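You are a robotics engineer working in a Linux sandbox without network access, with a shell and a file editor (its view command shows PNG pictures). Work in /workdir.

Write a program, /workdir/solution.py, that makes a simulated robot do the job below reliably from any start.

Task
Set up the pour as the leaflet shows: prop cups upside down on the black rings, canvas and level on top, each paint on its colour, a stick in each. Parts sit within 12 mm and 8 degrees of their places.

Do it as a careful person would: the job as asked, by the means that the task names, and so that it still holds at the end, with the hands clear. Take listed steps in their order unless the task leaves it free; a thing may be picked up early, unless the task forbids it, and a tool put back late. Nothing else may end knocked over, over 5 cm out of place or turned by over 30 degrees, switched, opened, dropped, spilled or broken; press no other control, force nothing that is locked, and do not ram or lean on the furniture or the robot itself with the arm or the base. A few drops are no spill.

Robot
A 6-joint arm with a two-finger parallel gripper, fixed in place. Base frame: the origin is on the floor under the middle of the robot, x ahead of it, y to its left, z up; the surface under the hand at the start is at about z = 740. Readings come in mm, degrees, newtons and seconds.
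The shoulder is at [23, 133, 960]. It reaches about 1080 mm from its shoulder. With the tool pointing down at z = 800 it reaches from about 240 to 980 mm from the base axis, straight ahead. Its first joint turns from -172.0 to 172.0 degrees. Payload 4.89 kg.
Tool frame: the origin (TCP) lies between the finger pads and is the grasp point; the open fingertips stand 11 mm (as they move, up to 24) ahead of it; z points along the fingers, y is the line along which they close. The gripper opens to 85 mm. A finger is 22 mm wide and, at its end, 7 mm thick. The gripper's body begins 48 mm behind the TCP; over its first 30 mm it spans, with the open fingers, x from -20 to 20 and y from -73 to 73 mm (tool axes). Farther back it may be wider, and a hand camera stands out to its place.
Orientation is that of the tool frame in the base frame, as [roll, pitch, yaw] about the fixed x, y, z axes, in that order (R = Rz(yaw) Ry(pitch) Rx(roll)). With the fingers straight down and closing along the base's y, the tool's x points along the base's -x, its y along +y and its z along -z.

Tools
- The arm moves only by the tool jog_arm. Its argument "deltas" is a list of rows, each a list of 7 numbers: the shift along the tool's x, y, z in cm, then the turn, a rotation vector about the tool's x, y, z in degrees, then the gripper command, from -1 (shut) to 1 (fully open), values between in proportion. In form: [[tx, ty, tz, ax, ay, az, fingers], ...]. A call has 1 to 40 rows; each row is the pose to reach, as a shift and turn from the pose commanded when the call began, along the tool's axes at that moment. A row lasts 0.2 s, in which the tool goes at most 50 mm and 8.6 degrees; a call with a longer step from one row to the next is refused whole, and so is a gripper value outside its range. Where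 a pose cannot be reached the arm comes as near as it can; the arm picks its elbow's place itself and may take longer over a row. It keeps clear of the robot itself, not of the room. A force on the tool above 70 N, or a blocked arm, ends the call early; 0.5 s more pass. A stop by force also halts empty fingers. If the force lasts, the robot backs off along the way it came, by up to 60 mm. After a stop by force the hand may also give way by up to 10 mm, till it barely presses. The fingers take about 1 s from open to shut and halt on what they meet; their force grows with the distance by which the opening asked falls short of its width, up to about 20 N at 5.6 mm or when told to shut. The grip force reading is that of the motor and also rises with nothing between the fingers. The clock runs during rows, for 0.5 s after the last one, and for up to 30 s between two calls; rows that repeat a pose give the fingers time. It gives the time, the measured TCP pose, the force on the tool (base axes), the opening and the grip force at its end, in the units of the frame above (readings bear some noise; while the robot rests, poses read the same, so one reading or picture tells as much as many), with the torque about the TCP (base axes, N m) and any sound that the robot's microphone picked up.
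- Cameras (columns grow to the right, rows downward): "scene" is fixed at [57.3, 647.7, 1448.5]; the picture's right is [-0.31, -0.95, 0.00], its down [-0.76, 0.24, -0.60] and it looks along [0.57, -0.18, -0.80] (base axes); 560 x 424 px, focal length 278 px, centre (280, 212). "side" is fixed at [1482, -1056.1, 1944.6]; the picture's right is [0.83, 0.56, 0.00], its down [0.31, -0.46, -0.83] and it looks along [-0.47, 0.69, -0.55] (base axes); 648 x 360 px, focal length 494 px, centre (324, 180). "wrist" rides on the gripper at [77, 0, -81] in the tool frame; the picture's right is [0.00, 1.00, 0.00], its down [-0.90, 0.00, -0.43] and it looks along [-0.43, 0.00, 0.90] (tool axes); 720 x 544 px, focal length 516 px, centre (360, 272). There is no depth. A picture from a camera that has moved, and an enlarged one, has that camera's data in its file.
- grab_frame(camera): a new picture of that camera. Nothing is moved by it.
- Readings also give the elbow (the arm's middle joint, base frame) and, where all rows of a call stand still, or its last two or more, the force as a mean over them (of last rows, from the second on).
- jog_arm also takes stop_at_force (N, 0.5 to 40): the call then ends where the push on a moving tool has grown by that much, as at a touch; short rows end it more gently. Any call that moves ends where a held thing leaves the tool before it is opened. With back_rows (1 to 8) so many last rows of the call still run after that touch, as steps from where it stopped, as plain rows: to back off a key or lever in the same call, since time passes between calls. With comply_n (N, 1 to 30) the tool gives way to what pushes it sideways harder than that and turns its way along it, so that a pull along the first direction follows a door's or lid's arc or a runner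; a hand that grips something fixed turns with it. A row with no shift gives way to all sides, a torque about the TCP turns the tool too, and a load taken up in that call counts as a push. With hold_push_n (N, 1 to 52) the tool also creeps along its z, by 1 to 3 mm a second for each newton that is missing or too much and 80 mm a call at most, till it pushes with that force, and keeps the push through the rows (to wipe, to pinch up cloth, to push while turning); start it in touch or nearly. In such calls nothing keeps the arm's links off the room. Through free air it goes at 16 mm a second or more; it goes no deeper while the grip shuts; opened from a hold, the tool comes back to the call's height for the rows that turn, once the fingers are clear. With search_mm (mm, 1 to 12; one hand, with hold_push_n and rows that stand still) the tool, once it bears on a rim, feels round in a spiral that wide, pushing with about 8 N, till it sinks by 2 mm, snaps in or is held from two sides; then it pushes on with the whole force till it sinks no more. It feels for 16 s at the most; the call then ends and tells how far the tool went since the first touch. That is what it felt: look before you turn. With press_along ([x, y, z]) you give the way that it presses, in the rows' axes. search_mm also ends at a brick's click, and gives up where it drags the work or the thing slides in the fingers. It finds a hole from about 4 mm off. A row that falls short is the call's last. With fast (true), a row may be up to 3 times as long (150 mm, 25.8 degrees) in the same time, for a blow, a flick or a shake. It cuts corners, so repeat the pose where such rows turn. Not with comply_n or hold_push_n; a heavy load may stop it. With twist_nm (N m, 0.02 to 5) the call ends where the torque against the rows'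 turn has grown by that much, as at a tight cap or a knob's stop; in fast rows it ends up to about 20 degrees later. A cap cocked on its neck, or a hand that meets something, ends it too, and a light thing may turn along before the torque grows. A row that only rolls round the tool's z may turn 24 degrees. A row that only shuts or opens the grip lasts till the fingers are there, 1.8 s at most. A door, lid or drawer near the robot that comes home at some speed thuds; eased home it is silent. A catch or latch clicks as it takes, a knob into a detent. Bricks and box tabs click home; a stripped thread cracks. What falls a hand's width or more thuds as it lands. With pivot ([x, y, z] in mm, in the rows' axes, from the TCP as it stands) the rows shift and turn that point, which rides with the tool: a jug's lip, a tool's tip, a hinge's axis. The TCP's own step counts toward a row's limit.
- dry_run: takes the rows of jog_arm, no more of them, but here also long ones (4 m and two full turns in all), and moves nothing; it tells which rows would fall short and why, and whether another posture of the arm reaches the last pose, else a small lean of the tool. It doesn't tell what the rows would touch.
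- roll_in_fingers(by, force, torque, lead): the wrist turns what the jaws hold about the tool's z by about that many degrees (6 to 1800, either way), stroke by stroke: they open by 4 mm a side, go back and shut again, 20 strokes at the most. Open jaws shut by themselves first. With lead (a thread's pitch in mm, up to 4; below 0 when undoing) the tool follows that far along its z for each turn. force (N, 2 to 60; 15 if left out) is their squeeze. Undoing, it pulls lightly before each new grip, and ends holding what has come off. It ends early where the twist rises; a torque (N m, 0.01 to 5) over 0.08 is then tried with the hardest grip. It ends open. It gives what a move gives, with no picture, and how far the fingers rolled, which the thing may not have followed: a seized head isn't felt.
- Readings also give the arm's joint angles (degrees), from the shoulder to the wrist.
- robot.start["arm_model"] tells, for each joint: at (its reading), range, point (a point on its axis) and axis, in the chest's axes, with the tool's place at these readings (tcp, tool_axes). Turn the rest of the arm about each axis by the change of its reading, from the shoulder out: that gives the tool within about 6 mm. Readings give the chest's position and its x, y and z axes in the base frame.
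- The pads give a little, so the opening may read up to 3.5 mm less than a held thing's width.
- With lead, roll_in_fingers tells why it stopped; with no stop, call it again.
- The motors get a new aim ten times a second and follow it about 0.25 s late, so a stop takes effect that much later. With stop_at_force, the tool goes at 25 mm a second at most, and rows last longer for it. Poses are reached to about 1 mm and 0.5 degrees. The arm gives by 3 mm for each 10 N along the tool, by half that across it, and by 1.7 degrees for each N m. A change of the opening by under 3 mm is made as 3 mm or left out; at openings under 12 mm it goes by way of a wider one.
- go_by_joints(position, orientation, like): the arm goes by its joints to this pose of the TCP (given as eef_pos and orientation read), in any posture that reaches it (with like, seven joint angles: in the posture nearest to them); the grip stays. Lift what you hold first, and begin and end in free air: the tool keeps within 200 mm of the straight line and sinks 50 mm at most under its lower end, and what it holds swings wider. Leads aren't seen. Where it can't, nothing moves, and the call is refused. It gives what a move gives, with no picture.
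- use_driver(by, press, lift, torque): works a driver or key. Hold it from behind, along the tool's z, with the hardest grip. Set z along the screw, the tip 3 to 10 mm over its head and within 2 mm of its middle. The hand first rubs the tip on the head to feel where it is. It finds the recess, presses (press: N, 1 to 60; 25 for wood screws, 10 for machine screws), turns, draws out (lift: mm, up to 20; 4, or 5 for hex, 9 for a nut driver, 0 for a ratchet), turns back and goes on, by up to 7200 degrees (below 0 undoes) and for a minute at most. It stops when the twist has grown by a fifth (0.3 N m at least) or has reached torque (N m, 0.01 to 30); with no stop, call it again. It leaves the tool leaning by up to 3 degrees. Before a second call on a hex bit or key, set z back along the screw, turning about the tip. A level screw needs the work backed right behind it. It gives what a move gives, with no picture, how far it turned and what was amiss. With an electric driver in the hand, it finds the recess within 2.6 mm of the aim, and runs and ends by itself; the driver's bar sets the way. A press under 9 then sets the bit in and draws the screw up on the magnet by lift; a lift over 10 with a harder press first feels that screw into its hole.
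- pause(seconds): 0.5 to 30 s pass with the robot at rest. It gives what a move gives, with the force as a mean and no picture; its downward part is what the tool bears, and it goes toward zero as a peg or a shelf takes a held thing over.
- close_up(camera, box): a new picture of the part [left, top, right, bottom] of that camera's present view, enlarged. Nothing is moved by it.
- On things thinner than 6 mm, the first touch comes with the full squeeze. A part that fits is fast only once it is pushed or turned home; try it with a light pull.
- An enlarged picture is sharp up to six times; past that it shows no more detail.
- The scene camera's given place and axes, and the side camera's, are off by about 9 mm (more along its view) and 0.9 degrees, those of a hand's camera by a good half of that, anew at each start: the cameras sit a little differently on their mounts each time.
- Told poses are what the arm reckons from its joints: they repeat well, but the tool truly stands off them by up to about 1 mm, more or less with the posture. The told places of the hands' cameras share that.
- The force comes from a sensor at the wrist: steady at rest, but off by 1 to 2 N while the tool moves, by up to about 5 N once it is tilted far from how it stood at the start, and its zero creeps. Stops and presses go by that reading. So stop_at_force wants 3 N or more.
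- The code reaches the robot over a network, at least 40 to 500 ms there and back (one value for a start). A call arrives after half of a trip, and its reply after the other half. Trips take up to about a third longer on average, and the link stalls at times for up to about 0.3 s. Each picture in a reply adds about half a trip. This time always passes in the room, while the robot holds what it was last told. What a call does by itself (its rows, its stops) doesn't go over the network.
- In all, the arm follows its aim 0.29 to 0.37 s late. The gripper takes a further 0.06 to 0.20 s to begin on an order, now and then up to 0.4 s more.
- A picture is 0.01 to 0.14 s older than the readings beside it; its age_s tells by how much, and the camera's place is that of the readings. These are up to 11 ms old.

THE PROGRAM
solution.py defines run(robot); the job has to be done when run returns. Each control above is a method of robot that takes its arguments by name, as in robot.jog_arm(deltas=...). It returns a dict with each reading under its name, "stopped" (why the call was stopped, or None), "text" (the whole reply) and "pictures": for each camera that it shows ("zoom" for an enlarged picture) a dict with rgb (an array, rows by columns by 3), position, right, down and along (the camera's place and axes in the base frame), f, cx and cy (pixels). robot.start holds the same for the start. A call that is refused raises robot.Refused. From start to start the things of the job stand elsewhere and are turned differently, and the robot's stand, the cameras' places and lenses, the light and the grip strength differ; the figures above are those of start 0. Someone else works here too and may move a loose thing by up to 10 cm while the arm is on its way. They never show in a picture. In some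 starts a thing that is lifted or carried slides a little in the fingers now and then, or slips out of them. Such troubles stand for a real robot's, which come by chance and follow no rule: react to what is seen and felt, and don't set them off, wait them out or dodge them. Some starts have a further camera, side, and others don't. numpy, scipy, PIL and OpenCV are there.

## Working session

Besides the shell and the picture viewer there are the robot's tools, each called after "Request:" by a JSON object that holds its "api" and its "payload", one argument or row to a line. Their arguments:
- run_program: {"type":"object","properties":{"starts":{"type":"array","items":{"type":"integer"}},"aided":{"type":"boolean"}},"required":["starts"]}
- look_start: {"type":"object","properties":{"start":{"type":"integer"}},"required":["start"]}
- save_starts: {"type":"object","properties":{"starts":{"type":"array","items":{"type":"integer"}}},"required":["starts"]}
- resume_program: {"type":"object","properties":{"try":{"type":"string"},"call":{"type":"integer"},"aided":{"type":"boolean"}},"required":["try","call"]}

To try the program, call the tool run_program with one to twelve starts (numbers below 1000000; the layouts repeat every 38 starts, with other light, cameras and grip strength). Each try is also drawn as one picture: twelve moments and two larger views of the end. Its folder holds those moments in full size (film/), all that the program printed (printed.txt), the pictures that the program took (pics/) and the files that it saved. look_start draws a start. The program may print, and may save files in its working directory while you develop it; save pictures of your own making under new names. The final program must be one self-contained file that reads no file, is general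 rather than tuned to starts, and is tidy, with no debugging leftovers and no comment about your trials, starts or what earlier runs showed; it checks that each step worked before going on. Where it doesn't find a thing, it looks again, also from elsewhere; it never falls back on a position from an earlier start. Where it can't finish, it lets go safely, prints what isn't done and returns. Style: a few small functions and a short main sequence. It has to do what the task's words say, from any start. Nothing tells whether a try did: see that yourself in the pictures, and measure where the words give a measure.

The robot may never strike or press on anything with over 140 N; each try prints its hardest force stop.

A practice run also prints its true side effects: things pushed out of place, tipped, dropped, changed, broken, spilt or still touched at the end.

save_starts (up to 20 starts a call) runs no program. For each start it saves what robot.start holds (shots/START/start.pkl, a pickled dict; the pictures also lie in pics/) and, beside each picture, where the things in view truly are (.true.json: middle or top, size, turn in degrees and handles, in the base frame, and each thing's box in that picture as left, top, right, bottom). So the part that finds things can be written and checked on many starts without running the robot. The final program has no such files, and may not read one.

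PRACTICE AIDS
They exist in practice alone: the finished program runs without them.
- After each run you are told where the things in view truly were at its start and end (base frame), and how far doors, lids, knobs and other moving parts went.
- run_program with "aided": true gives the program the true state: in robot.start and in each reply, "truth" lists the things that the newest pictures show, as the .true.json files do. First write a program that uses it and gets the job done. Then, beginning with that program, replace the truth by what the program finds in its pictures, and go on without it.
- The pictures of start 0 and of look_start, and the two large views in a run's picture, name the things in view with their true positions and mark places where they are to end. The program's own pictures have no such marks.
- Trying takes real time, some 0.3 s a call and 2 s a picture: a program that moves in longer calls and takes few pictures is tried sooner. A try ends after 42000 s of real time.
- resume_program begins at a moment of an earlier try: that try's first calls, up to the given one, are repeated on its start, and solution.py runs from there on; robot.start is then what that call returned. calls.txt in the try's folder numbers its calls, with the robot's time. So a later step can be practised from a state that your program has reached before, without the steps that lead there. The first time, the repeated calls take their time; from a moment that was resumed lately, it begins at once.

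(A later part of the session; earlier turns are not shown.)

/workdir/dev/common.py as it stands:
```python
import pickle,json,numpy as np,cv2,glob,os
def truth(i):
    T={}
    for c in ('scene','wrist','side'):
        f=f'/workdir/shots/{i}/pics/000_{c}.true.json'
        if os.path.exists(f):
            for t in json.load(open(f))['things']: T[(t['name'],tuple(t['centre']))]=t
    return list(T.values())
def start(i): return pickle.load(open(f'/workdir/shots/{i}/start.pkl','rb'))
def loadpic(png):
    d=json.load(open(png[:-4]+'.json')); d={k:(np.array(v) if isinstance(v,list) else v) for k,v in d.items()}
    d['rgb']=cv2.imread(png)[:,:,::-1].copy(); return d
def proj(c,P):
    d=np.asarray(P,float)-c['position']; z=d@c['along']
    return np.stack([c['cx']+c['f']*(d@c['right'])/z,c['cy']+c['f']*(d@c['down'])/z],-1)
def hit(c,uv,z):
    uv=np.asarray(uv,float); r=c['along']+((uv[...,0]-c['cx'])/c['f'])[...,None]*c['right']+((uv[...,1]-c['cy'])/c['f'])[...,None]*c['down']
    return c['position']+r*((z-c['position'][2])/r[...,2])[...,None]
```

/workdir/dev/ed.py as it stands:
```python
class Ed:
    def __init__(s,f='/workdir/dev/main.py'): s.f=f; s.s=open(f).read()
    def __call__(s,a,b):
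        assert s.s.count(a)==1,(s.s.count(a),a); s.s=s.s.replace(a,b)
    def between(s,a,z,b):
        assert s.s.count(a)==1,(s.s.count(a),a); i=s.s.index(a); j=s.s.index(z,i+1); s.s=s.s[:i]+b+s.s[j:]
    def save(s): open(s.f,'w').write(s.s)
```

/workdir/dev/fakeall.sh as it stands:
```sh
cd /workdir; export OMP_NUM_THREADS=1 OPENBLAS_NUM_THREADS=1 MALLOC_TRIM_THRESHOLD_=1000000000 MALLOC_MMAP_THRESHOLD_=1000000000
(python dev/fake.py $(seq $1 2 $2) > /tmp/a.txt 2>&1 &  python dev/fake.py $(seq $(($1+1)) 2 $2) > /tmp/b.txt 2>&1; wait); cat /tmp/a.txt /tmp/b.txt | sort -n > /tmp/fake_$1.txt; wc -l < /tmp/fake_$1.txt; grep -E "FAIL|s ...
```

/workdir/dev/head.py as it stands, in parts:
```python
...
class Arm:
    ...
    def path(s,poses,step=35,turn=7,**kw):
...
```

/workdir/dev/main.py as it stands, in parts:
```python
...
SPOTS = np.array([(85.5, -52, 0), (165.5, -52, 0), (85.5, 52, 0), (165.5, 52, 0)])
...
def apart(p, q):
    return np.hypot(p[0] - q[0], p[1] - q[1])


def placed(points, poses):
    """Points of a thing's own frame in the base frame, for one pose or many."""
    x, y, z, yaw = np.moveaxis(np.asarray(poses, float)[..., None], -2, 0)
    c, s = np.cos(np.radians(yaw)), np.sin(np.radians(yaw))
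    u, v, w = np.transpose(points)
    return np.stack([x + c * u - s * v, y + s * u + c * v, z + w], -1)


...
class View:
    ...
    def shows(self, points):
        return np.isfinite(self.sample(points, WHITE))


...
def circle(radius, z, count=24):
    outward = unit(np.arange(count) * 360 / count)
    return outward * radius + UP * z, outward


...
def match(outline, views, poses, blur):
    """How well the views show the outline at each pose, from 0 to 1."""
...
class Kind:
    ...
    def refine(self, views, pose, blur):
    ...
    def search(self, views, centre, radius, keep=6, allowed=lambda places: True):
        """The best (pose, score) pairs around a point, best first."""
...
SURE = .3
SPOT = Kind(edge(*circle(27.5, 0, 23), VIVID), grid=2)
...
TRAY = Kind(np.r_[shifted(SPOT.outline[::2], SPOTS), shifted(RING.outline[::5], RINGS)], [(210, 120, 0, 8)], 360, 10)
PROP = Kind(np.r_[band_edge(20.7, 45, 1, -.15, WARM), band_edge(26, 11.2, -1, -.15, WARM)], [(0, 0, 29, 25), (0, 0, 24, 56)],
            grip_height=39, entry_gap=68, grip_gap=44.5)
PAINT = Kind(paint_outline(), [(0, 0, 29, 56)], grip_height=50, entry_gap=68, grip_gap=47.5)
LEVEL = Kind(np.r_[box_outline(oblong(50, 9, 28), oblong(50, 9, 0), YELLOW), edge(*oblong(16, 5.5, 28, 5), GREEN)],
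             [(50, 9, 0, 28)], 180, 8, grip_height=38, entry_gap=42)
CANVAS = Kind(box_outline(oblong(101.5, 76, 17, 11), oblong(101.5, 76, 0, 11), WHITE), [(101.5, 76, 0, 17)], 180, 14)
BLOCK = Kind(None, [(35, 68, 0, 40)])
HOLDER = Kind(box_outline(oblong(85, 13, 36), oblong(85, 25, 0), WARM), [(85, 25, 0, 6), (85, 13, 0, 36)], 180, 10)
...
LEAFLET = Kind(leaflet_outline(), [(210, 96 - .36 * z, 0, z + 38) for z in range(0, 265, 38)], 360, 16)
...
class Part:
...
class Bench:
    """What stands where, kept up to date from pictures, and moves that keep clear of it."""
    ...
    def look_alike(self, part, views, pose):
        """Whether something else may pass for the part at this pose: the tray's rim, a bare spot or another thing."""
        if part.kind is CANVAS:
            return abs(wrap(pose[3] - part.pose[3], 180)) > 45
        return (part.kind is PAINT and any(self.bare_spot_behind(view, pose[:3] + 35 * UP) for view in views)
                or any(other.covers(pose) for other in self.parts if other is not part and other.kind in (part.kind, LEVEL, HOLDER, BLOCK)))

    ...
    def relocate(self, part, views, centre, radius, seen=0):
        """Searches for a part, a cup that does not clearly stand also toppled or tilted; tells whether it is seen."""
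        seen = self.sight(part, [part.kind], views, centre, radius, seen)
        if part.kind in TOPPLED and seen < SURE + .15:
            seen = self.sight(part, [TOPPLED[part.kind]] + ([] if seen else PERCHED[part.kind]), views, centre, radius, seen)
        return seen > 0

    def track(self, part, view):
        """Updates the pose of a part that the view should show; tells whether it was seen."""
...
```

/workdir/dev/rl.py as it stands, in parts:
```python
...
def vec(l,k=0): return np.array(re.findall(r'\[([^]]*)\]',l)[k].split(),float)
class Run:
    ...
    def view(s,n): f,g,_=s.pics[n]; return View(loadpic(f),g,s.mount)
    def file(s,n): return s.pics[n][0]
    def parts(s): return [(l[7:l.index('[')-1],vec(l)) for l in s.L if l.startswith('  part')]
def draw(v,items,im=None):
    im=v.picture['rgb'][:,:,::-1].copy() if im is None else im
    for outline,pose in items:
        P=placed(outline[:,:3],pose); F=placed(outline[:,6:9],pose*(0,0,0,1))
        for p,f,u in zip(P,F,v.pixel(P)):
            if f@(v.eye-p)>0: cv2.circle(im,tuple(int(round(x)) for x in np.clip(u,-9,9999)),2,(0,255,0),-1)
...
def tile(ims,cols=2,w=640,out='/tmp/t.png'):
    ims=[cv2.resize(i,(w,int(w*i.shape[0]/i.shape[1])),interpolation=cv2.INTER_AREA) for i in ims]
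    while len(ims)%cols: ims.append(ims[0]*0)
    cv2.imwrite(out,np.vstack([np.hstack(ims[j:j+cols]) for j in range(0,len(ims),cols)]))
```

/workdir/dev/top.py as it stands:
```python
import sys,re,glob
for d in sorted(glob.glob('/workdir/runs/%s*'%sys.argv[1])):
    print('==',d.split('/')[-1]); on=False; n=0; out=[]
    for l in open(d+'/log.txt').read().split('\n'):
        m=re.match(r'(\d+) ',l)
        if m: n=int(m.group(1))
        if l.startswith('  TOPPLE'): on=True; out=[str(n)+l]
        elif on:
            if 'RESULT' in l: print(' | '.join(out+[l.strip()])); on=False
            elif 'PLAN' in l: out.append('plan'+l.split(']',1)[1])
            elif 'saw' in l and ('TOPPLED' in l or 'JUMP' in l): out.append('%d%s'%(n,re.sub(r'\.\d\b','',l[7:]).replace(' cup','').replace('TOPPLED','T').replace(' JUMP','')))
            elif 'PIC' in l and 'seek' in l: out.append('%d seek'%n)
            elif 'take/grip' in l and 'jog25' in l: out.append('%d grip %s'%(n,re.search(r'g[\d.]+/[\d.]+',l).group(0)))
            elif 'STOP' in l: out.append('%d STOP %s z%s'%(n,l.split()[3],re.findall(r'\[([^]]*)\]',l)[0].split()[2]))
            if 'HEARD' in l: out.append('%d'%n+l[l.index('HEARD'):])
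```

```bash
cd /workdir; cp dev/main_v043.py solution.py; python dev/top.py 047 | awk '/^==/{print;next}{n=split($0,a," \\| "); s=""; for(i=1;i<=n;i++){ if(a[i] ~ /plan STOP|HEARD|RESULT|STOP put\/put\/take\/move/) s=s" | "substr(a[i],1,60)}; print substr($0,1,32) s}' | cut -c1-420; echo; python dev/top.py 047_start7 | tail -1 | cut -c1-2200
```

```text
== 047_start13
39  TOPPLE prop cup [299 626 746 | RESULT ok prop cup
103  TOPPLE prop cup [552 398 75 | RESULT ok prop cup
140  TOPPLE prop cup [468 615 75 | RESULT ok prop cup
300  TOPPLE paint cup [811 313 7 | plan STOP [452 0] [291 0] [787 302 740 111] | RESULT ok paint cup
== 047_start5
213  TOPPLE paint cup [617 259 7 | RESULT ok paint cup
252  TOPPLE paint cup [591 274 7 | 287 STOP put/put/take/move z776 | 301 STOP put/put/take/move z776 | RESULT ok paint cup
== 047_start7
39  TOPPLE prop cup [416 621 750 | RESULT ok prop cup
103  TOPPLE prop cup [502 489 75 | RESULT ok prop cup
210  TOPPLE paint cup [668 295 7 | RESULT ok paint cup
265  TOPPLE paint cup [680 372 7 | RESULT ok paint cup
303  TOPPLE paint cup [778 168 7 | RESULT ok paint cup
340  TOPPLE paint cup [831 170 7 | RESULT the paint cup does not stay in its place
== 047_start9
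40  TOPPLE prop cup [391 520 750 | RESULT ok prop cup
214  TOPPLE paint cup [762 138 7 | RESULT ok paint cup
254  TOPPLE paint cup [751 -6 74 | RESULT ok paint cup

340  TOPPLE paint cup [831 170 746 89] top toward 246 | 346 paint T [841 169 740 250] d13 s0.51 | plan [431 32] [313 -49] | 349 paint T [842 168 740 248] d1 s0.42  | 352 grip g54.4/0.1 | 362 paint [701 405 744 428] d21 s0.37 | 367 seek | 370 paint T [708 409 744 328] d13 s0.35 | plan [329 -32] [125 49] | 373 paint T [709 420 744 11] d11 s0.37 | plan [1 -32] [125 49] | 376 paint T [708 419 744 13] d1 s0.34  | 379 grip g45.2/0.0 | 388 paint T [704 411 744 12] d9 s0.33 | plan [12 -32] [125 49] | 391 paint T [706 416 744 12] d6 s0.33  | plan [3 -32] [125 49] | 394 paint T [707 418 744 8] d2 s0.34  | plan [-1 -32] [125 49] | 397 paint T [707 419 744 13] d0 s0.34  | plan [4 -32] [125 49] | 400 paint T [707 418 744 12] d0 s0.35  | 403 grip g45.2/0.0 | 412 paint T [703 412 744 2] d8 s0.35 | plan [2 -32] [125 49] | 415 paint T [706 418 744 0] d7 s0.33  | plan [0 -32] [125 49] | 418 paint T [707 419 744 -3] d1 s0.33  | 421 grip g45.2/0.0 | 430 paint T [699 414 744 -7] d9 s0.35 | plan [-7 -32] [125 49] | 433 paint T [706 420 744 -2] d8 s0.32 | plan [-3 -32] [125 49] | 436 paint T [707 420 744 -5] d1 s0.33  | 439 grip g45.2/0.0 | 448 paint T [700 414 744 -12] d9 s0.36 | plan [-12 -32] [125 49] | 451 paint T [706 421 744 -7] d8 s0.33 | plan [-8 -32] [125 49] | 454 paint T [707 420 744 -4] d1 s0.32  | 457 grip g45.2/0.1 | 466 paint T [700 413 744 -8] d9 s0.34 | plan [-8 -32] [125 49] | 469 paint T [706 420 744 -3] d8 s0.34 | plan [-3 -32] [125 49] | 472 paint T [707 420 744 -7] d1 s0.33  | plan [-8 -32] [125 49] | 475 paint T [707 421 744 -7] d0 s0.33  | 478 grip g45.2/0.1 | RESULT the paint cup does not stay in its place
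```

```bash
cd /workdir; awk '/^349 /,/^373 /' runs/047_start7/log.txt | grep -v truth | cut -c1-175; cd dev; python - <<'E'
from rl import *
r=Run('047_start7')
ns=[n for n in r.pics if 346<=n<=373]; print(ns)
tile([cv2.imread(r.file(n)) for n in ns[1:7]],3,440)
E
```

```text
349 PIC put/put/hover/look
    saw paint cup TOPPLED [842.6 168.7 740.0 248.9] d1.6 s0.42 
350 t876 jog4 put/put/take/move [841 164 830] [180 32 -111] F [-0.4 -0.7 1.8] g68.4/0.1  
351 t879 jog7 put/put/take/move [840 164 772] [-180 32 -111] F [-0.5 -0.1 2.2] g68.4/0.0  
352 t886 jog25 put/put/take/grip [840 164 772] [180 32 -111] F [-1.1 -1.0 1.6] g54.4/0.1 STOP:stopped in row 25: the held thing left the tool; the commanded pose is 
353 t888 jog1 put/put/take/grip [840 164 773] [180 32 -111] F [-1.0 -0.2 2.0] g46.0/4.1  
354 t889 pau0 put/put/take/grip [840 164 773] [180 32 -111] F [-0.6 -0.6 2.5] g45.6/2.4  
355 t890 pau0 put/put/take/grip [840 164 773] [180 32 -111] F [-0.9 -0.8 2.5] g45.6/2.1  
356 t898 jog34 put/put/carry/carry/travel [720 416 827] [180 -49 133] F [-0.7 -1.9 3.4] g44.8/0.0  
357 t899 jog1 put/put/let_go/grip [720 416 827] [180 -49 133] F [-0.6 -1.8 2.8] g67.6/0.1  
358 t900 pau0 put/put/let_go/grip [720 416 827] [180 -49 133] F [-0.5 -1.7 3.1] g67.6/0.1  
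359 t901 pau0 put/put/let_go/grip [720 416 827] [180 -49 133] F [-0.7 -2.0 3.0] g67.6/0.2  
360 t903 jog4 put/put/let_go/move [720 416 867] [180 -49 133] F [-0.8 -1.1 2.9] g67.6/0.1  
361 t910 jog26 put/put/overlook/inspect/travel [647 354 1053] [-180 -0 -138] F [0.4 0.3 -0.1] g85.2/0.1  
362 PIC put/put/overlook/inspect/look
    saw paint cup [584.4 412.7 744.0 312.8] d0.4 s0.55 
    saw paint cup [636.3 351.0 744.0 312.8] d0.2 s0.61 
    saw paint cup [658.5 482.1 744.0 312.8] d0.4 s0.60 
    saw stick holder [884.8 316.3 740.0 141.8] d0.5 s0.62 
    saw paint cup [701.6 405.9 744.0 428.9] d21.2 s0.37 JUMP
363 t915 jog15 put/put/hover/travel [701 408 834] [180 0 -115] F [-0.1 -0.1 0.4] g68.4/0.1  
364 t916 jog2 put/put/hover/move [702 406 833] [180 0 -115] F [0.1 -0.1 0.5] g68.4/0.0  
365 PIC put/put/hover/look
366 t922 jog12 put/put/hover/seek/inspect/travel [646 372 960] [180 -0 -150] F [0.6 0.1 0.4] g85.2/0.1  
367 PIC put/put/hover/seek/inspect/look
    saw paint cup [584.9 412.9 744.0 312.8] d0.6 s0.57 
    saw paint cup [636.8 350.8 744.0 312.8] d0.5 s0.60 
    saw paint cup [658.7 482.0 744.0 312.8] d0.2 s0.59 
    saw paint cup [695.1 406.5 744.0 428.9] d6.6 s0.39 
368 t926 jog12 put/put/hover/travel [695 407 834] [-180 0 -114] F [-0.1 -0.7 0.2] g68.4/0.1  
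369 t928 jog2 put/put/hover/move [695 406 834] [-180 0 -114] F [0.1 -0.2 0.3] g68.4/0.2  
370 PIC put/put/hover/look
    saw paint cup TOPPLED [708.1 409.8 744.0 328.9] d13.4 s0.35 JUMP
  PLAN toppled [708 410 744 329] [329 -32] [125 49]
371 t936 jog27 put/put/hover/travel [713 407 833] [-180 -16 149] F [-0.2 -0.4 0.8] g68.4/0.1  
372 t937 jog2 put/put/hover/move [712 407 830] [-180 -16 149] F [-0.1 -0.7 1.2] g68.4/0.0  
373 PIC put/put/hover/look
[346, 349, 362, 365, 367, 370, 373]
```

View /tmp/t.png

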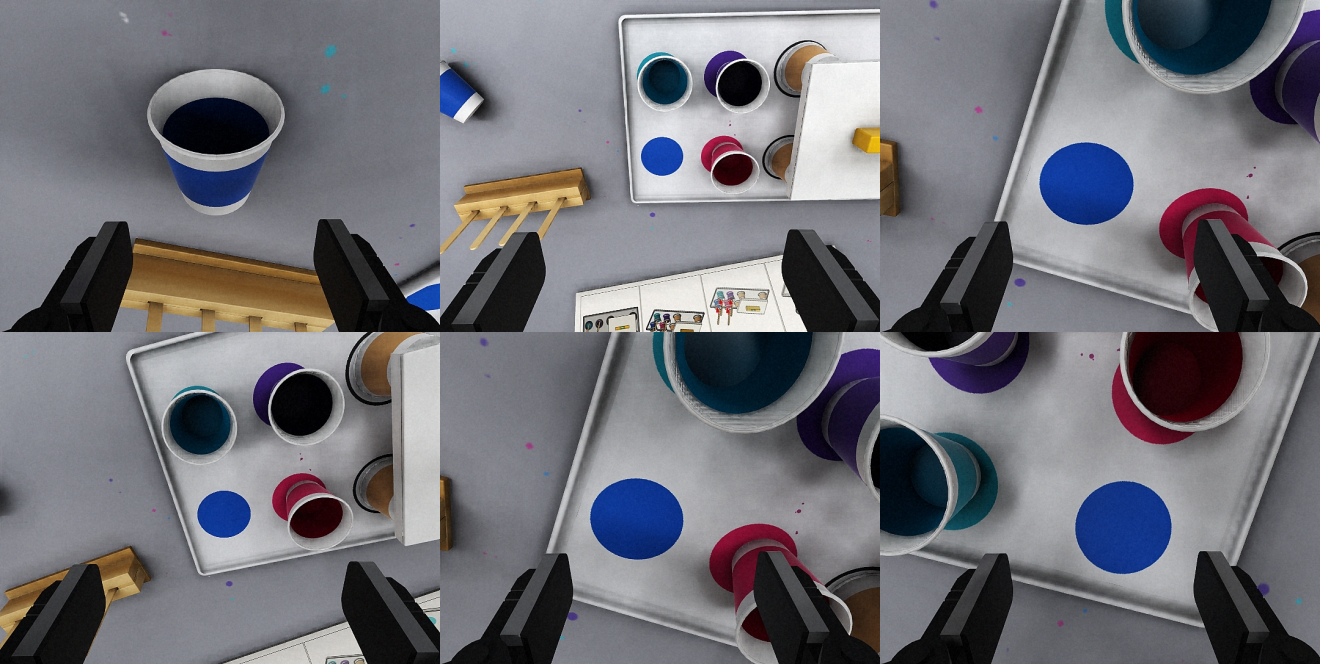

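```bash
cd /workdir/dev; cat > bare.py <<'E'
from rl import *
import collections
def study(name,lo=0):
    r=Run(name); out=[]
    tray=[p for n,p in r.parts() if n=='tray'][0]; cur=None; n=0; saw=collections.defaultdict(list); trays={}
    for l in r.L:
        m=re.match(r'(\d+) ',l)
        if m: n=int(m.group(1))
        if l.startswith('    saw tray'): tray=vec(l)
        if l.startswith('    saw paint'): saw[n].append((vec(l),float(re.search(r' s([\d.]+)',l).group(1))))
        trays[n]=tray
    for n in r.pics:
        if n<lo or n<20: continue
        v=None
        for spot in placed(SPOTS,trays[n]):
            cups=[s for p,s in saw[n] if apart(p,spot)<6 and s>.45]
            if not cups and not lo and n>60: continue
            v=v or r.view(n)
            if not v.shows(spot+circle(30,0)[0]).all(): continue
            a=match(SPOT.outline,[v],np.r_[spot,0],2); p,b=SPOT.refine([v],np.r_[spot,0],3); c=match(SPOT.outline,[v],np.r_[spot,0],5)
            out.append((n,bool(cups),a,b,c,apart(p,spot),cups[0] if cups else 0))
    return out
for o in study('047_start7',362)[:16]: print(o[0],o[1],np.round(np.array(o[2:])*100).astype(int))
A=np.array([o for s in (167,168,170,171,172,174) for o in study('042_start%d'%s)],float)
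for k,name in ((0,'bare'),(1,'occupied')):
    B=A[A[:,1]==k]; print(name,len(B))
    for j,w in ((2,'exact'),(3,'refined'),(4,'blur5'),(6,'cup score')): print('  ',w,(np.percentile(B[:,j],[0,2,10,50,90,98,100])*100).astype(int))
E
python bare.py
```

```text
362 True [ 23  43  35 337  55]
362 True [ 24  78  43 677  61]
362 True [ 26  46  49 355  60]
362 False [ 56  80  80 231   0]
365 False [ 44  80  80 286   0]
367 True [ 13  43  34 347  57]
367 True [ 26  78  36 752  60]
367 True [ 25  58  46 281  59]
367 False [ 53  80  80 243   0]
370 False [ 46  80  80 294   0]
373 False [ 19  42  42 336   0]
373 False [ 45  80  80 287   0]
376 False [ 20  44  49 322   0]
376 True [ 10  46  45 393  59]
376 False [ 53  80  80 257   0]
388 True [ 19  44  38 310  54]
bare 8
   exact [79 79 79 80 80 80 80]
   refined [79 79 79 80 80 80 80]
   blur5 [80 80 80 80 80 80 80]
   cup score [0 0 0 0 0 0 0]
occupied 173
   exact [ 1  4 21 41 52 54 56]
   refined [ 8 13 35 44 53 66 68]
   blur5 [ 5 10 29 40 50 54 59]
   cup score [46 47 49 54 59 60 63]
```

```bash
cd /workdir/dev && python3 - <<'E'
from ed import Ed
rep=Ed()
rep('match(SPOT.outline, [view], np.r_[spot, 0], 2) > .55','match(SPOT.outline, [view], np.r_[spot, 0], 5) > .68')
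rep('''        if score < SURE:
            return self.relocate(part, [view], part.pose, 130)''','''        if score < SURE or self.look_alike(part, [view], pose):
            return self.relocate(part, [view], part.pose, 130)''')
rep.save()
E
cat > /tmp/chk.py <<'E'
import sys; sys.path.insert(0,'/workdir/dev')
from rl import *
r=Run('047_start7'); K={'tray':TRAY,'canvas':CANVAS,'prop cup':PROP,'paint cup':PAINT,'level':LEVEL,'stick holder':HOLDER,'leaflet':LEAFLET,'block':BLOCK}
tray=[vec(l) for l in r.L if l.startswith('    saw tray')][-1]
for n,pose,top in ((362,(720,416,744,69),0),(365,(702,406,744,69),0),(367,(702,406,744,69),0),(370,(695,406,744,69),0),(373,(708,410,744,329),1),(376,(709,420,744,11),1),(388,(708,419,744,13),1),(400,(707,419,744,13),1)):
    b=Bench.__new__(Bench); b.tray=Part('tray',TRAY,tray); b.parts=[b.tray]+[Part('p',PAINT,np.array(p+(744,0.))) for p in ((584.4,412.7),(636.3,351.),(658.5,482.))]
    b.parts+=[Part(m,K[m],p) for m,p in r.parts() if m=='stick holder']
    c=Part('c',PAINT,np.array(pose,float),True,bool(top)); b.parts.append(c); v=r.view(n)
    print(n,b.track(c,v),c.pose,c.toppled,'| wide',b.relocate(c,[v],np.array(pose,float),300),c.pose,c.toppled)
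E
python /tmp/chk.py; cd /workdir; (cat dev/main.py dev/harness.py; echo "TOPPLE={'prop cup':.4,'paint cup':.6}; SEED=5; FORCE=False"; cat dev/topple.py) > /tmp/sol_top.py
```

```text
362 False [720. 416. 744.  69.] False | wide True [810.5 181.1 740.  264.2] True
365 False [702. 406. 744.  69.] False | wide False [702. 406. 744.  69.] False
367 False [702. 406. 744.  69.] False | wide False [702. 406. 744.  69.] False
370 False [695. 406. 744.  69.] False | wide False [695. 406. 744.  69.] False
373 False [708. 410. 744. 329.] True | wide False [708. 410. 744. 329.] True
376 False [709. 420. 744.  11.] True | wide False [709. 420. 744.  11.] True
388 False [708. 419. 744.  13.] True | wide False [708. 419. 744.  13.] True
400 False [707. 419. 744.  13.] True | wide False [707. 419. 744.  13.] True
```

```bash
cd /workdir; cp /tmp/sol_top.py solution.py; python -c "import solution" && rm -f log.txt; echo built
```

```text
built
```

Request:
{"api": "run_program", "payload": {
  "starts": [7,1,2,4,6],
  "aided": true
}}

```text
start 7: the program ran to its end; ended at 859 s after 355 calls; force stops 0; side effects: none; picture: runs/048_start7/film.png
truly, at the start (base frame, mm): marked pouring tray middle [566.0, 506.0, 746.0], turned -47.0 degrees; empty prop cup middle [402.0, 716.0, 768.0], turned -57.0 degrees; empty prop cup middle [333.0, 781.0, 768.0], turned -48.0 degrees; empty prop cup middle [473.0, 820.0, 768.0], turned -18.0 degrees; empty prop cup middle [392.0, 891.0, 768.0], turned -35.0 degrees; oblong blank canvas middle [260.0, 658.0, 788.0], turned -35.0 degrees; pocket level middle [640.0, 661.0, 754.0], turned 128.0 degrees; pink banded cup middle [782.0, 124.0, 768.0], turned -1.0 degrees; blue banded cup middle [899.0, 90.0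, 768.0], turned 14.0 degrees; purple banded cup middle [692.0, 222.0, 768.0], turned 120.0 degrees; teal banded cup middle [977.0, 370.0, 768.0], turned -49.0 degrees
truly, at the end (base frame, mm): marked pouring tray middle [566.0, 506.0, 746.0], turned -47.0 degrees; empty prop cup middle [409.0, 592.0, 772.0], turned -33.0 degrees; empty prop cup middle [493.0, 670.0, 772.0], turned -62.0 degrees; empty prop cup middle [522.0, 470.0, 772.0], turned -32.0 degrees; empty prop cup middle [606.0, 548.0, 772.0], turned -60.0 degrees; oblong blank canvas middle [509.0, 567.0, 809.0], turned -47.0 degrees; pocket level middle [508.0, 569.0, 831.0], turned 131.0 degrees; pink banded cup middle [660.0, 480.0, 772.0], turned 139.0 degrees; blue banded cup middle [713.0, 421.0, 772.0], turned -138.0 degrees; purple banded cup middle [584.0, 409.0, 772.0], turned 136.0 degrees; short stir stick middle [900.0, 303.0, 803.0], turned 141.0 degrees; teal banded cup middle [639.0, 352.0, 772.0], turned 64.0 degrees; short stir stick middle [932.0, 278.0, 803.0], turned 141.0 degrees
The pour is set up.

start 1: the program ran to its end; ended at 669 s after 274 calls; force stops 0; side effects: none; picture: runs/048_start1/film.png
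truly, at the start (base frame, mm): marked pouring tray middle [470.0, 551.0, 746.0], turned -51.0 degrees; empty prop cup middle [509.0, 799.0, 768.0], turned -35.0 degrees; empty prop cup middle [252.0, 894.0, 768.0], turned -35.0 degrees; empty prop cup middle [335.0, 822.0, 768.0], turned -37.0 degrees; empty prop cup middle [330.0, 961.0, 768.0], turned -19.0 degrees; oblong blank canvas middle [227.0, 727.0, 788.0], turned -53.0 degrees; pocket level middle [630.0, 315.0, 754.0], turned -164.0 degrees; pink banded cup middle [764.0, 280.0, 768.0], turned -15.0 degrees; short stir stick middle [781.0, 397.0, 803.0], turned -49.0 degrees; blue banded cup middle [766.0, 547.0, 768.0], turned 171.0 degrees; short stir stick middle [807.0, 367.0, 803.0], turned -49.0 degrees; purple banded cup middle [963.0, 447.0, 768.0], turned 27.0 degrees; short stir stick middle [831.0, 339.0, 803.0], turned 131.0 degrees; teal banded cup middle [776.0, 171.0, 768.0], turned -45.0 degrees; short stir stick middle [857.0, 309.0, 803.0], turned 131.0 degrees; canvas rest block middle [227.0, 727.0, 760.0], turned -53.0 degrees
truly, at the end (base frame, mm): marked pouring tray middle [470.0, 551.0, 746.0], turned -51.0 degrees; empty prop cup middle [424.0, 517.0, 772.0], turned -43.0 degrees; empty prop cup middle [409.0, 718.0, 772.0], turned -49.0 degrees; empty prop cup middle [320.0, 647.0, 772.0], turned 13.0 degrees; empty prop cup middle [513.0, 589.0, 772.0], turned -41.0 degrees; oblong blank canvas middle [418.0, 617.0, 809.0], turned -51.0 degrees; pocket level middle [415.0, 617.0, 831.0], turned -52.0 degrees; pink banded cup middle [562.0, 517.0, 772.0], turned -13.0 degrees; short stir stick middle [781.0, 397.0, 803.0], turned -49.0 degrees; blue banded cup middle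 [613.0, 454.0, 772.0], turned -151.0 degrees; short stir stick middle [807.0, 367.0, 803.0], turned -49.0 degrees; purple banded cup middle [483.0, 453.0, 772.0], turned 62.0 degrees; short stir stick middle [831.0, 339.0, 803.0], turned 131.0 degrees; teal banded cup middle [532.0, 388.0, 772.0], turned -67.0 degrees; short stir stick middle [857.0, 309.0, 803.0], turned 131.0 degrees
The pour is set up.

start 2: the program ran to its end; ended at 753 s after 322 calls; force stops 0; side effects: none; picture: runs/048_start2/film.png
truly, at the start (base frame, mm): marked pouring tray middle [464.0, 410.0, 746.0], turned -45.0 degrees; empty prop cup middle [476.0, 652.0, 768.0], turned -39.0 degrees; empty prop cup middle [268.0, 715.0, 768.0], turned -43.0 degrees; empty prop cup middle [432.0, 753.0, 768.0], turned -33.0 degrees; empty prop cup middle [338.0, 660.0, 768.0], turned -61.0 degrees; oblong blank canvas middle [209.0, 566.0, 788.0], turned -62.0 degrees; pocket level middle [627.0, 519.0, 754.0], turned -79.0 degrees; pink banded cup middle [714.0, 155.0, 768.0], turned 111.0 degrees; short stir stick middle [799.0, 284.0, 803.0], turned -46.0 degrees; blue banded cup middle [579.0, 114.0, 768.0], turned -109.0 degrees; short stir stick middle [827.0, 255.0, 803.0], turned -46.0 degrees; purple banded cup middle [764.0, 391.0, 768.0], turned -52.0 degrees; short stir stick middle [853.0, 229.0, 803.0], turned 134.0 degrees; teal banded cup middle [926.0, 358.0, 768.0], turned 16.0 degrees; short stir stick middle [880.0, 200.0, 803.0], turned 134.0 degrees; canvas rest block middle [209.0, 566.0, 760.0], turned -62.0 degrees
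truly, at the end (base frame, mm): marked pouring tray middle [464.0, 410.0, 746.0], turned -45.0 degrees; empty prop cup middle [421.0, 372.0, 772.0], turned -48.0 degrees; empty prop cup middle [387.0, 568.0, 772.0], turned 30.0 degrees; empty prop cup middle [502.0, 452.0, 772.0], turned -49.0 degrees; empty prop cup middle [306.0, 487.0, 772.0], turned 32.0 degrees; oblong blank canvas middle [405.0, 469.0, 809.0], turned -44.0 degrees; pocket level middle [405.0, 471.0, 831.0], turned -45.0 degrees; pink banded cup middle [561.0, 388.0, 772.0], turned 47.0 degrees; short stir stick middle [799.0, 284.0, 803.0], turned -46.0 degrees; blue banded cup middle [618.0, 331.0, 772.0], turned -126.0 degrees; short stir stick middle [827.0, 255.0, 803.0], turned -46.0 degrees; purple banded cup middle [488.0, 314.0, 772.0], turned 7.0 degrees; short stir stick middle [853.0, 229.0, 803.0], turned 134.0 degrees; teal banded cup middle [544.0, 258.0, 772.0], turned -44.0 degrees; short stir stick middle [880.0, 200.0, 803.0], turned 134.0 degrees
The pour is set up.

start 4: the program ran to its end; ended at 920 s after 353 calls; force stops 0; side effects: none; picture: runs/048_start4/film.png
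truly, at the start (base frame, mm): marked pouring tray middle [513.0, 402.0, 746.0], turned -47.0 degrees; empty prop cup middle [476.0, 692.0, 768.0], turned -36.0 degrees; empty prop cup middle [346.0, 686.0, 768.0], turned -21.0 degrees; empty prop cup middle [419.0, 753.0, 768.0], turned -66.0 degrees; empty prop cup middle [362.0, 867.0, 768.0], turned -80.0 degrees; oblong blank canvas middle [261.0, 567.0, 788.0], turned -46.0 degrees; pocket level middle [883.0, 326.0, 754.0], turned -44.0 degrees; pink banded cup middle [761.0, 177.0, 768.0], turned -98.0 degrees; short stir stick middle [812.0, 291.0, 803.0], turned -43.0 degrees; blue banded cup middle [776.0, 444.0, 768.0], turned -41.0 degrees; purple banded cup middle [808.0, 14.0, 768.0], turned -52.0 degrees; teal banded cup middle [941.0, 364.0, 768.0], turned 150.0 degrees
truly, at the end (base frame, mm): marked pouring tray middle [515.0, 401.0, 746.0], turned -47.0 degrees; empty prop cup middle [441.0, 562.0, 772.0], turned -93.0 degrees; empty prop cup middle [358.0, 483.0, 772.0], turned 51.0 degrees; empty prop cup middle [473.0, 363.0, 772.0], turned -15.0 degrees; empty prop cup middle [557.0, 442.0, 772.0], turned -20.0 degrees; oblong blank canvas middle [458.0, 463.0, 809.0], turned -47.0 degrees; pocket level middle [455.0, 463.0, 831.0], turned -47.0 degrees; pink banded cup middle [609.0, 375.0, 772.0], turned -75.0 degrees; blue banded cup middle [665.0, 317.0, 772.0], turned -77.0 degrees; purple banded cup middle [538.0, 304.0, 772.0], turned 160.0 degrees; teal banded cup middle [584.0, 246.0, 772.0], turned -72.0 degrees; short stir stick middle [898.0, 212.0, 803.0], turned 137.0 degrees
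The pour is set up.

start 6: the program ran to its end; ended at 836 s after 322 calls; force stops 0; side effects: none; picture: runs/048_start6/film.png
truly, at the start (base frame, mm): marked pouring tray middle [504.0, 372.0, 746.0], turned -41.0 degrees; empty prop cup middle [366.0, 627.0, 768.0], turned -49.0 degrees; empty prop cup middle [308.0, 681.0, 768.0], turned -47.0 degrees; empty prop cup middle [532.0, 697.0, 768.0], turned -17.0 degrees; empty prop cup middle [400.0, 820.0, 768.0], turned -66.0 degrees; oblong blank canvas middle [262.0, 530.0, 788.0], turned -37.0 degrees; pocket level middle [757.0, 455.0, 754.0], turned -21.0 degrees; pink banded cup middle [1006.0, 139.0, 768.0], turned 21.0 degrees; short stir stick middle [791.0, 239.0, 803.0], turned -44.0 degrees; blue banded cup middle [676.0, 132.0, 768.0], turned -151.0 degrees; short stir stick middle [820.0, 211.0, 803.0], turned -44.0 degrees; purple banded cup middle [732.0, 29.0, 768.0], turned -16.0 degrees; short stir stick middle [846.0, 185.0, 803.0], turned 136.0 degrees; teal banded cup middle [835.0, 315.0, 768.0], turned 178.0 degrees; short stir stick middle [875.0, 157.0, 803.0], turned 136.0 degrees; stick holder middle [833.0, 198.0, 758.0], turned -44.0 degrees
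truly, at the end (base frame, mm): marked pouring tray middle [504.0, 372.0, 746.0], turned -41.0 degrees; empty prop cup middle [340.0, 441.0, 772.0], turned -169.0 degrees; empty prop cup middle [416.0, 525.0, 772.0], turned 153.0 degrees; empty prop cup middle [466.0, 332.0, 772.0], turned 158.0 degrees; empty prop cup middle [541.0, 416.0, 772.0], turned -87.0 degrees; oblong blank canvas middle [442.0, 428.0, 809.0], turned -41.0 degrees; pocket level middle [441.0, 428.0, 831.0], turned -41.0 degrees; pink banded cup middle [601.0, 356.0, 772.0], turned 157.0 degrees; blue banded cup middle [663.0, 303.0, 772.0], turned -159.0 degrees; short stir stick middle [820.0, 211.0, 803.0], turned -44.0 degrees; purple banded cup middle [533.0, 277.0, 772.0], turned -172.0 degrees; short stir stick middle [846.0, 185.0, 803.0], turned 136.0 degrees; teal banded cup middle [594.0, 225.0, 772.0], turned 157.0 degrees; stick holder middle [833.0, 198.0, 758.0], turned -44.0 degrees
The pour is set up.
```

```bash
cd /workdir; cp dev/main_v043.py solution.py; cat > dev/top2.sh <<'E'
python /workdir/dev/top.py $1 | awk '/^==/{print;next}{n=split($0,a," \\| "); s=""; for(i=1;i<=n;i++){ if(a[i] ~ /plan STOP|HEARD|RESULT|seek|STOP put\/put\/take\/move/) s=s" | "substr(a[i],1,50)}; print substr($0,1,30) s}' | cut -c1-360
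E
bash dev/top2.sh 048
```

```text
== 048_start1
223  TOPPLE paint cup [701 343 | RESULT ok paint cup
== 048_start2
42  TOPPLE prop cup [322 639 7 | RESULT ok prop cup
80  TOPPLE prop cup [330 658 7 | RESULT ok prop cup
210  TOPPLE paint cup [631 356 | RESULT ok paint cup
271  TOPPLE paint cup [712 210 | RESULT ok paint cup
== 048_start4
39  TOPPLE prop cup [374 490 7 | RESULT ok prop cup
76  TOPPLE prop cup [461 555 7 | RESULT ok prop cup
113  TOPPLE prop cup [442 443  | RESULT ok prop cup
151  TOPPLE prop cup [549 483  | RESULT ok prop cup
236  TOPPLE paint cup [682 140 | RESULT ok paint cup
277  TOPPLE paint cup [703 266 | RESULT ok paint cup
== 048_start6
61  TOPPLE prop cup [344 644 7 | RESULT ok prop cup
99  TOPPLE prop cup [497 377 7 | RESULT ok prop cup
205  TOPPLE paint cup [605 222 | 220 seek | RESULT ok paint cup
272  TOPPLE paint cup [623 360 | RESULT ok paint cup
== 048_start7
39  TOPPLE prop cup [416 621 7 | RESULT ok prop cup
258  TOPPLE paint cup [714 326 | 269 seek | RESULT ok paint cup
326  TOPPLE paint cup [918 113 | RESULT ok paint cup
```

```bash
cd /workdir; sed -n '/^def grips/,/^def misplaced/p' dev/main.py; python - <<'E'
import ast,collections
src=open('/workdir/dev/main.py').read(); t=ast.parse(src)
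used=collections.Counter(n.id for n in ast.walk(t) if isinstance(n,ast.Name) and isinstance(n.ctx,ast.Load))
used.update(n.attr for n in ast.walk(t) if isinstance(n,ast.Attribute) and isinstance(n.ctx,ast.Load))
defs=[n.name for n in ast.walk(t) if isinstance(n,(ast.FunctionDef,ast.ClassDef))]+[n.id for n in ast.walk(t) if isinstance(n,ast.Name) and isinstance(n.ctx,ast.Store)]
print('unused:',sorted({d for d in defs if not used[d]}), 'lines',src.count('\n'))
E
time bash dev/fakeall.sh 0 37; cp dev/main.py solution.py; cp dev/main.py dev/main_v049.py
```

```text
def grips(bench, part, pose, margins=MARGINS):
    """Each (heading, lean) in which the hand can take a part at this pose.

    Where the hand cannot come square to an oblong thing it comes askew, and the jaws turn the thing into line.
    """
    for skew in (0, 10, -10, 20, -20) if part.form.symmetry else (0,):
        yield from bench.stances(part, pose, bench.headings(part.form, pose) + skew, range(-40, 49, 8), margins)


def plan_direct(bench, part, pose, margins):
    """The hand's (heading, lean) at this pose of a part and at its goal, such that it arrives upright; no stopover."""
    goal = bench.goal(part)
    at_goal = cache(lambda lean: next(bench.stances(part, goal, bench.headings(part.kind, goal), [lean]), None))
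    for heading, lean in grips(bench, part, pose, margins):
        upright = lean + part.form.slant * np.sign(unit(heading) @ unit(pose[3]))
        if abs(upright) <= 52 and at_goal(upright):
            return (heading, lean), at_goal(upright), None


def plan_stopover(bench, part):
    """The like for a part that lies awkwardly and is first laid at a free place, from which there is a direct plan."""
    for heading, lean in islice(grips(bench, part, part.pose), 1):
        for place, turn in product(bench.free_places(part), (180, 135, 225, 90, 270)):
            stop = np.r_[place, bearing(place) + turn]
            last = next(bench.stances(part, stop, [heading + stop[3] - part.pose[3]], [lean]), None)
            if last and plan_direct(bench, part, stop, [18]):
                return (heading, lean), last, stop
    raise Unfinished(f'there is no room for the hand at the {part.name}')


def hover(bench, part):
    """Brings the open hand over a part until a last look finds all as planned; returns the plan."""
    for _ in range(TRIES + 1):
        form, goal, expected = part.form, bench.goal(part), {other: other.pose.copy() for other in bench.parts}
        margins = MARGINS[:2] if part.toppled else MARGINS
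        (heading, lean), last, stop = plan_direct(bench, part, part.pose, margins) or plan_stopover(bench, part)
        p = above(grip_point(part, part.pose, down(heading, lean)))
        bench.travel(p, heading, lean / 2 if part.toppled and stop is None else lean, max(form.entry_gap, 60))
        bench.arm.move(p)
        view, seen = bench.look()
        if part not in seen:
            bench.seek(part)
            continue
        if part.form is PAINT:
            bench.match_colour(part, [view])
        if part.form is form and apart(goal, bench.goal(part)) < 5 and all(other.sits_at(expected[other]) for other in seen):
            return (heading + (wrap(part.pose[3] - expected[part][3], 180) if form.symmetry else 0), lean), last, stop
    raise Unfinished(f'the {part.name} cannot be approached')


def take(arm, part, R):
    """Grips a part from above; tells whether it is held."""
    p = grip_point(part, part.pose, R)
    arm.move(at(p, arm.p[2]), R, part.kind.entry_gap)
    if not arm.move(p, step=10, stop_at_force=5):
        return False
    arm.grip(part.form.grip_gap)
    return arm.holds()


def let_go(arm, gap):
    arm.grip(gap)
    arm.move(above(arm.p), step=15)


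def carry(bench, part, first, last, stop):
    """Carries the held part to its stopover, or else its goal, and sets it down; tells whether it is at its goal."""
    arm, target = bench.arm, bench.goal(part) if stop is None else stop
    p, part.pose[3] = grip_point(part, target, down(*last)), first[0]
    bench.travel(p + 14 * UP, *last, arm.gap, part)
    part.toppled = part.toppled and stop is not None
    if not arm.holds():
        part.pose[:3] = at(arm.p, bench.ground(arm.p))
        return False
    arm.move(p + 14 * UP, step=15)
    arm.move(p - UP, step=1.5, stop_at_force=3)
    part.pose = target
    return stop is None


def put(bench, part):
    """Looks over the way and brings a cup or the level to its place, until a close look finds it there."""
    arrived = False
    for _ in range(TRIES + 3):
        if not arrived:
            bench.overlook([part.pose, bench.goal(part)], 400)
        first, last, stop = hover(bench, part)
        if bench.in_place(part, 5) or bench.place_is_taken(part):
            return
        arrived = take(bench.arm, part, down(*first)) and carry(bench, part, first, last, stop)
        let_go(bench.arm, part.kind.entry_gap)
    raise Unfinished(f'the {part.name} does not stay in its place')


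def misplaced(bench, parts, tolerance):
unused: ['_', '__init__'] lines 1091
38
real	7m59.758s
user	11m45.588s
sys	0m1.039s
```

```bash
cd /workdir/dev; echo "stopovers in normal flow: $(grep -c ' S[0-9]' /tmp/fake_0.txt); ok: $(grep -c ' ok ' /tmp/fake_0.txt)"; python3 - <<'E'
from ed import Ed
rep=Ed()
rep('''    """The hand's (heading, lean) at this pose of a part and at its goal, such that it arrives upright; no stopover."""
''','''    """A plan, if there is one, that takes a part from this pose to its goal, where it arrives upright.

    A plan is the hand's (heading, lean) when it grips, the same when it lets go, and the pose of a stopover or None.
    """
''')
rep('"""The like for a part that lies awkwardly and is first laid at a free place, from which there is a direct plan."""',
    '"""A plan that first lays an awkwardly placed part at a free place, from which there is a roomy direct plan."""')
rep.save()
E
cd /workdir; cp dev/main.py solution.py; cp dev/main.py dev/main_v049.py; python -c "import solution; print('imports')"; md5sum solution.py
```

```text
stopovers in normal flow: 0; ok: 38
imports
f4dd8498cba3e73c349a42deb47e9e57  solution.py
```

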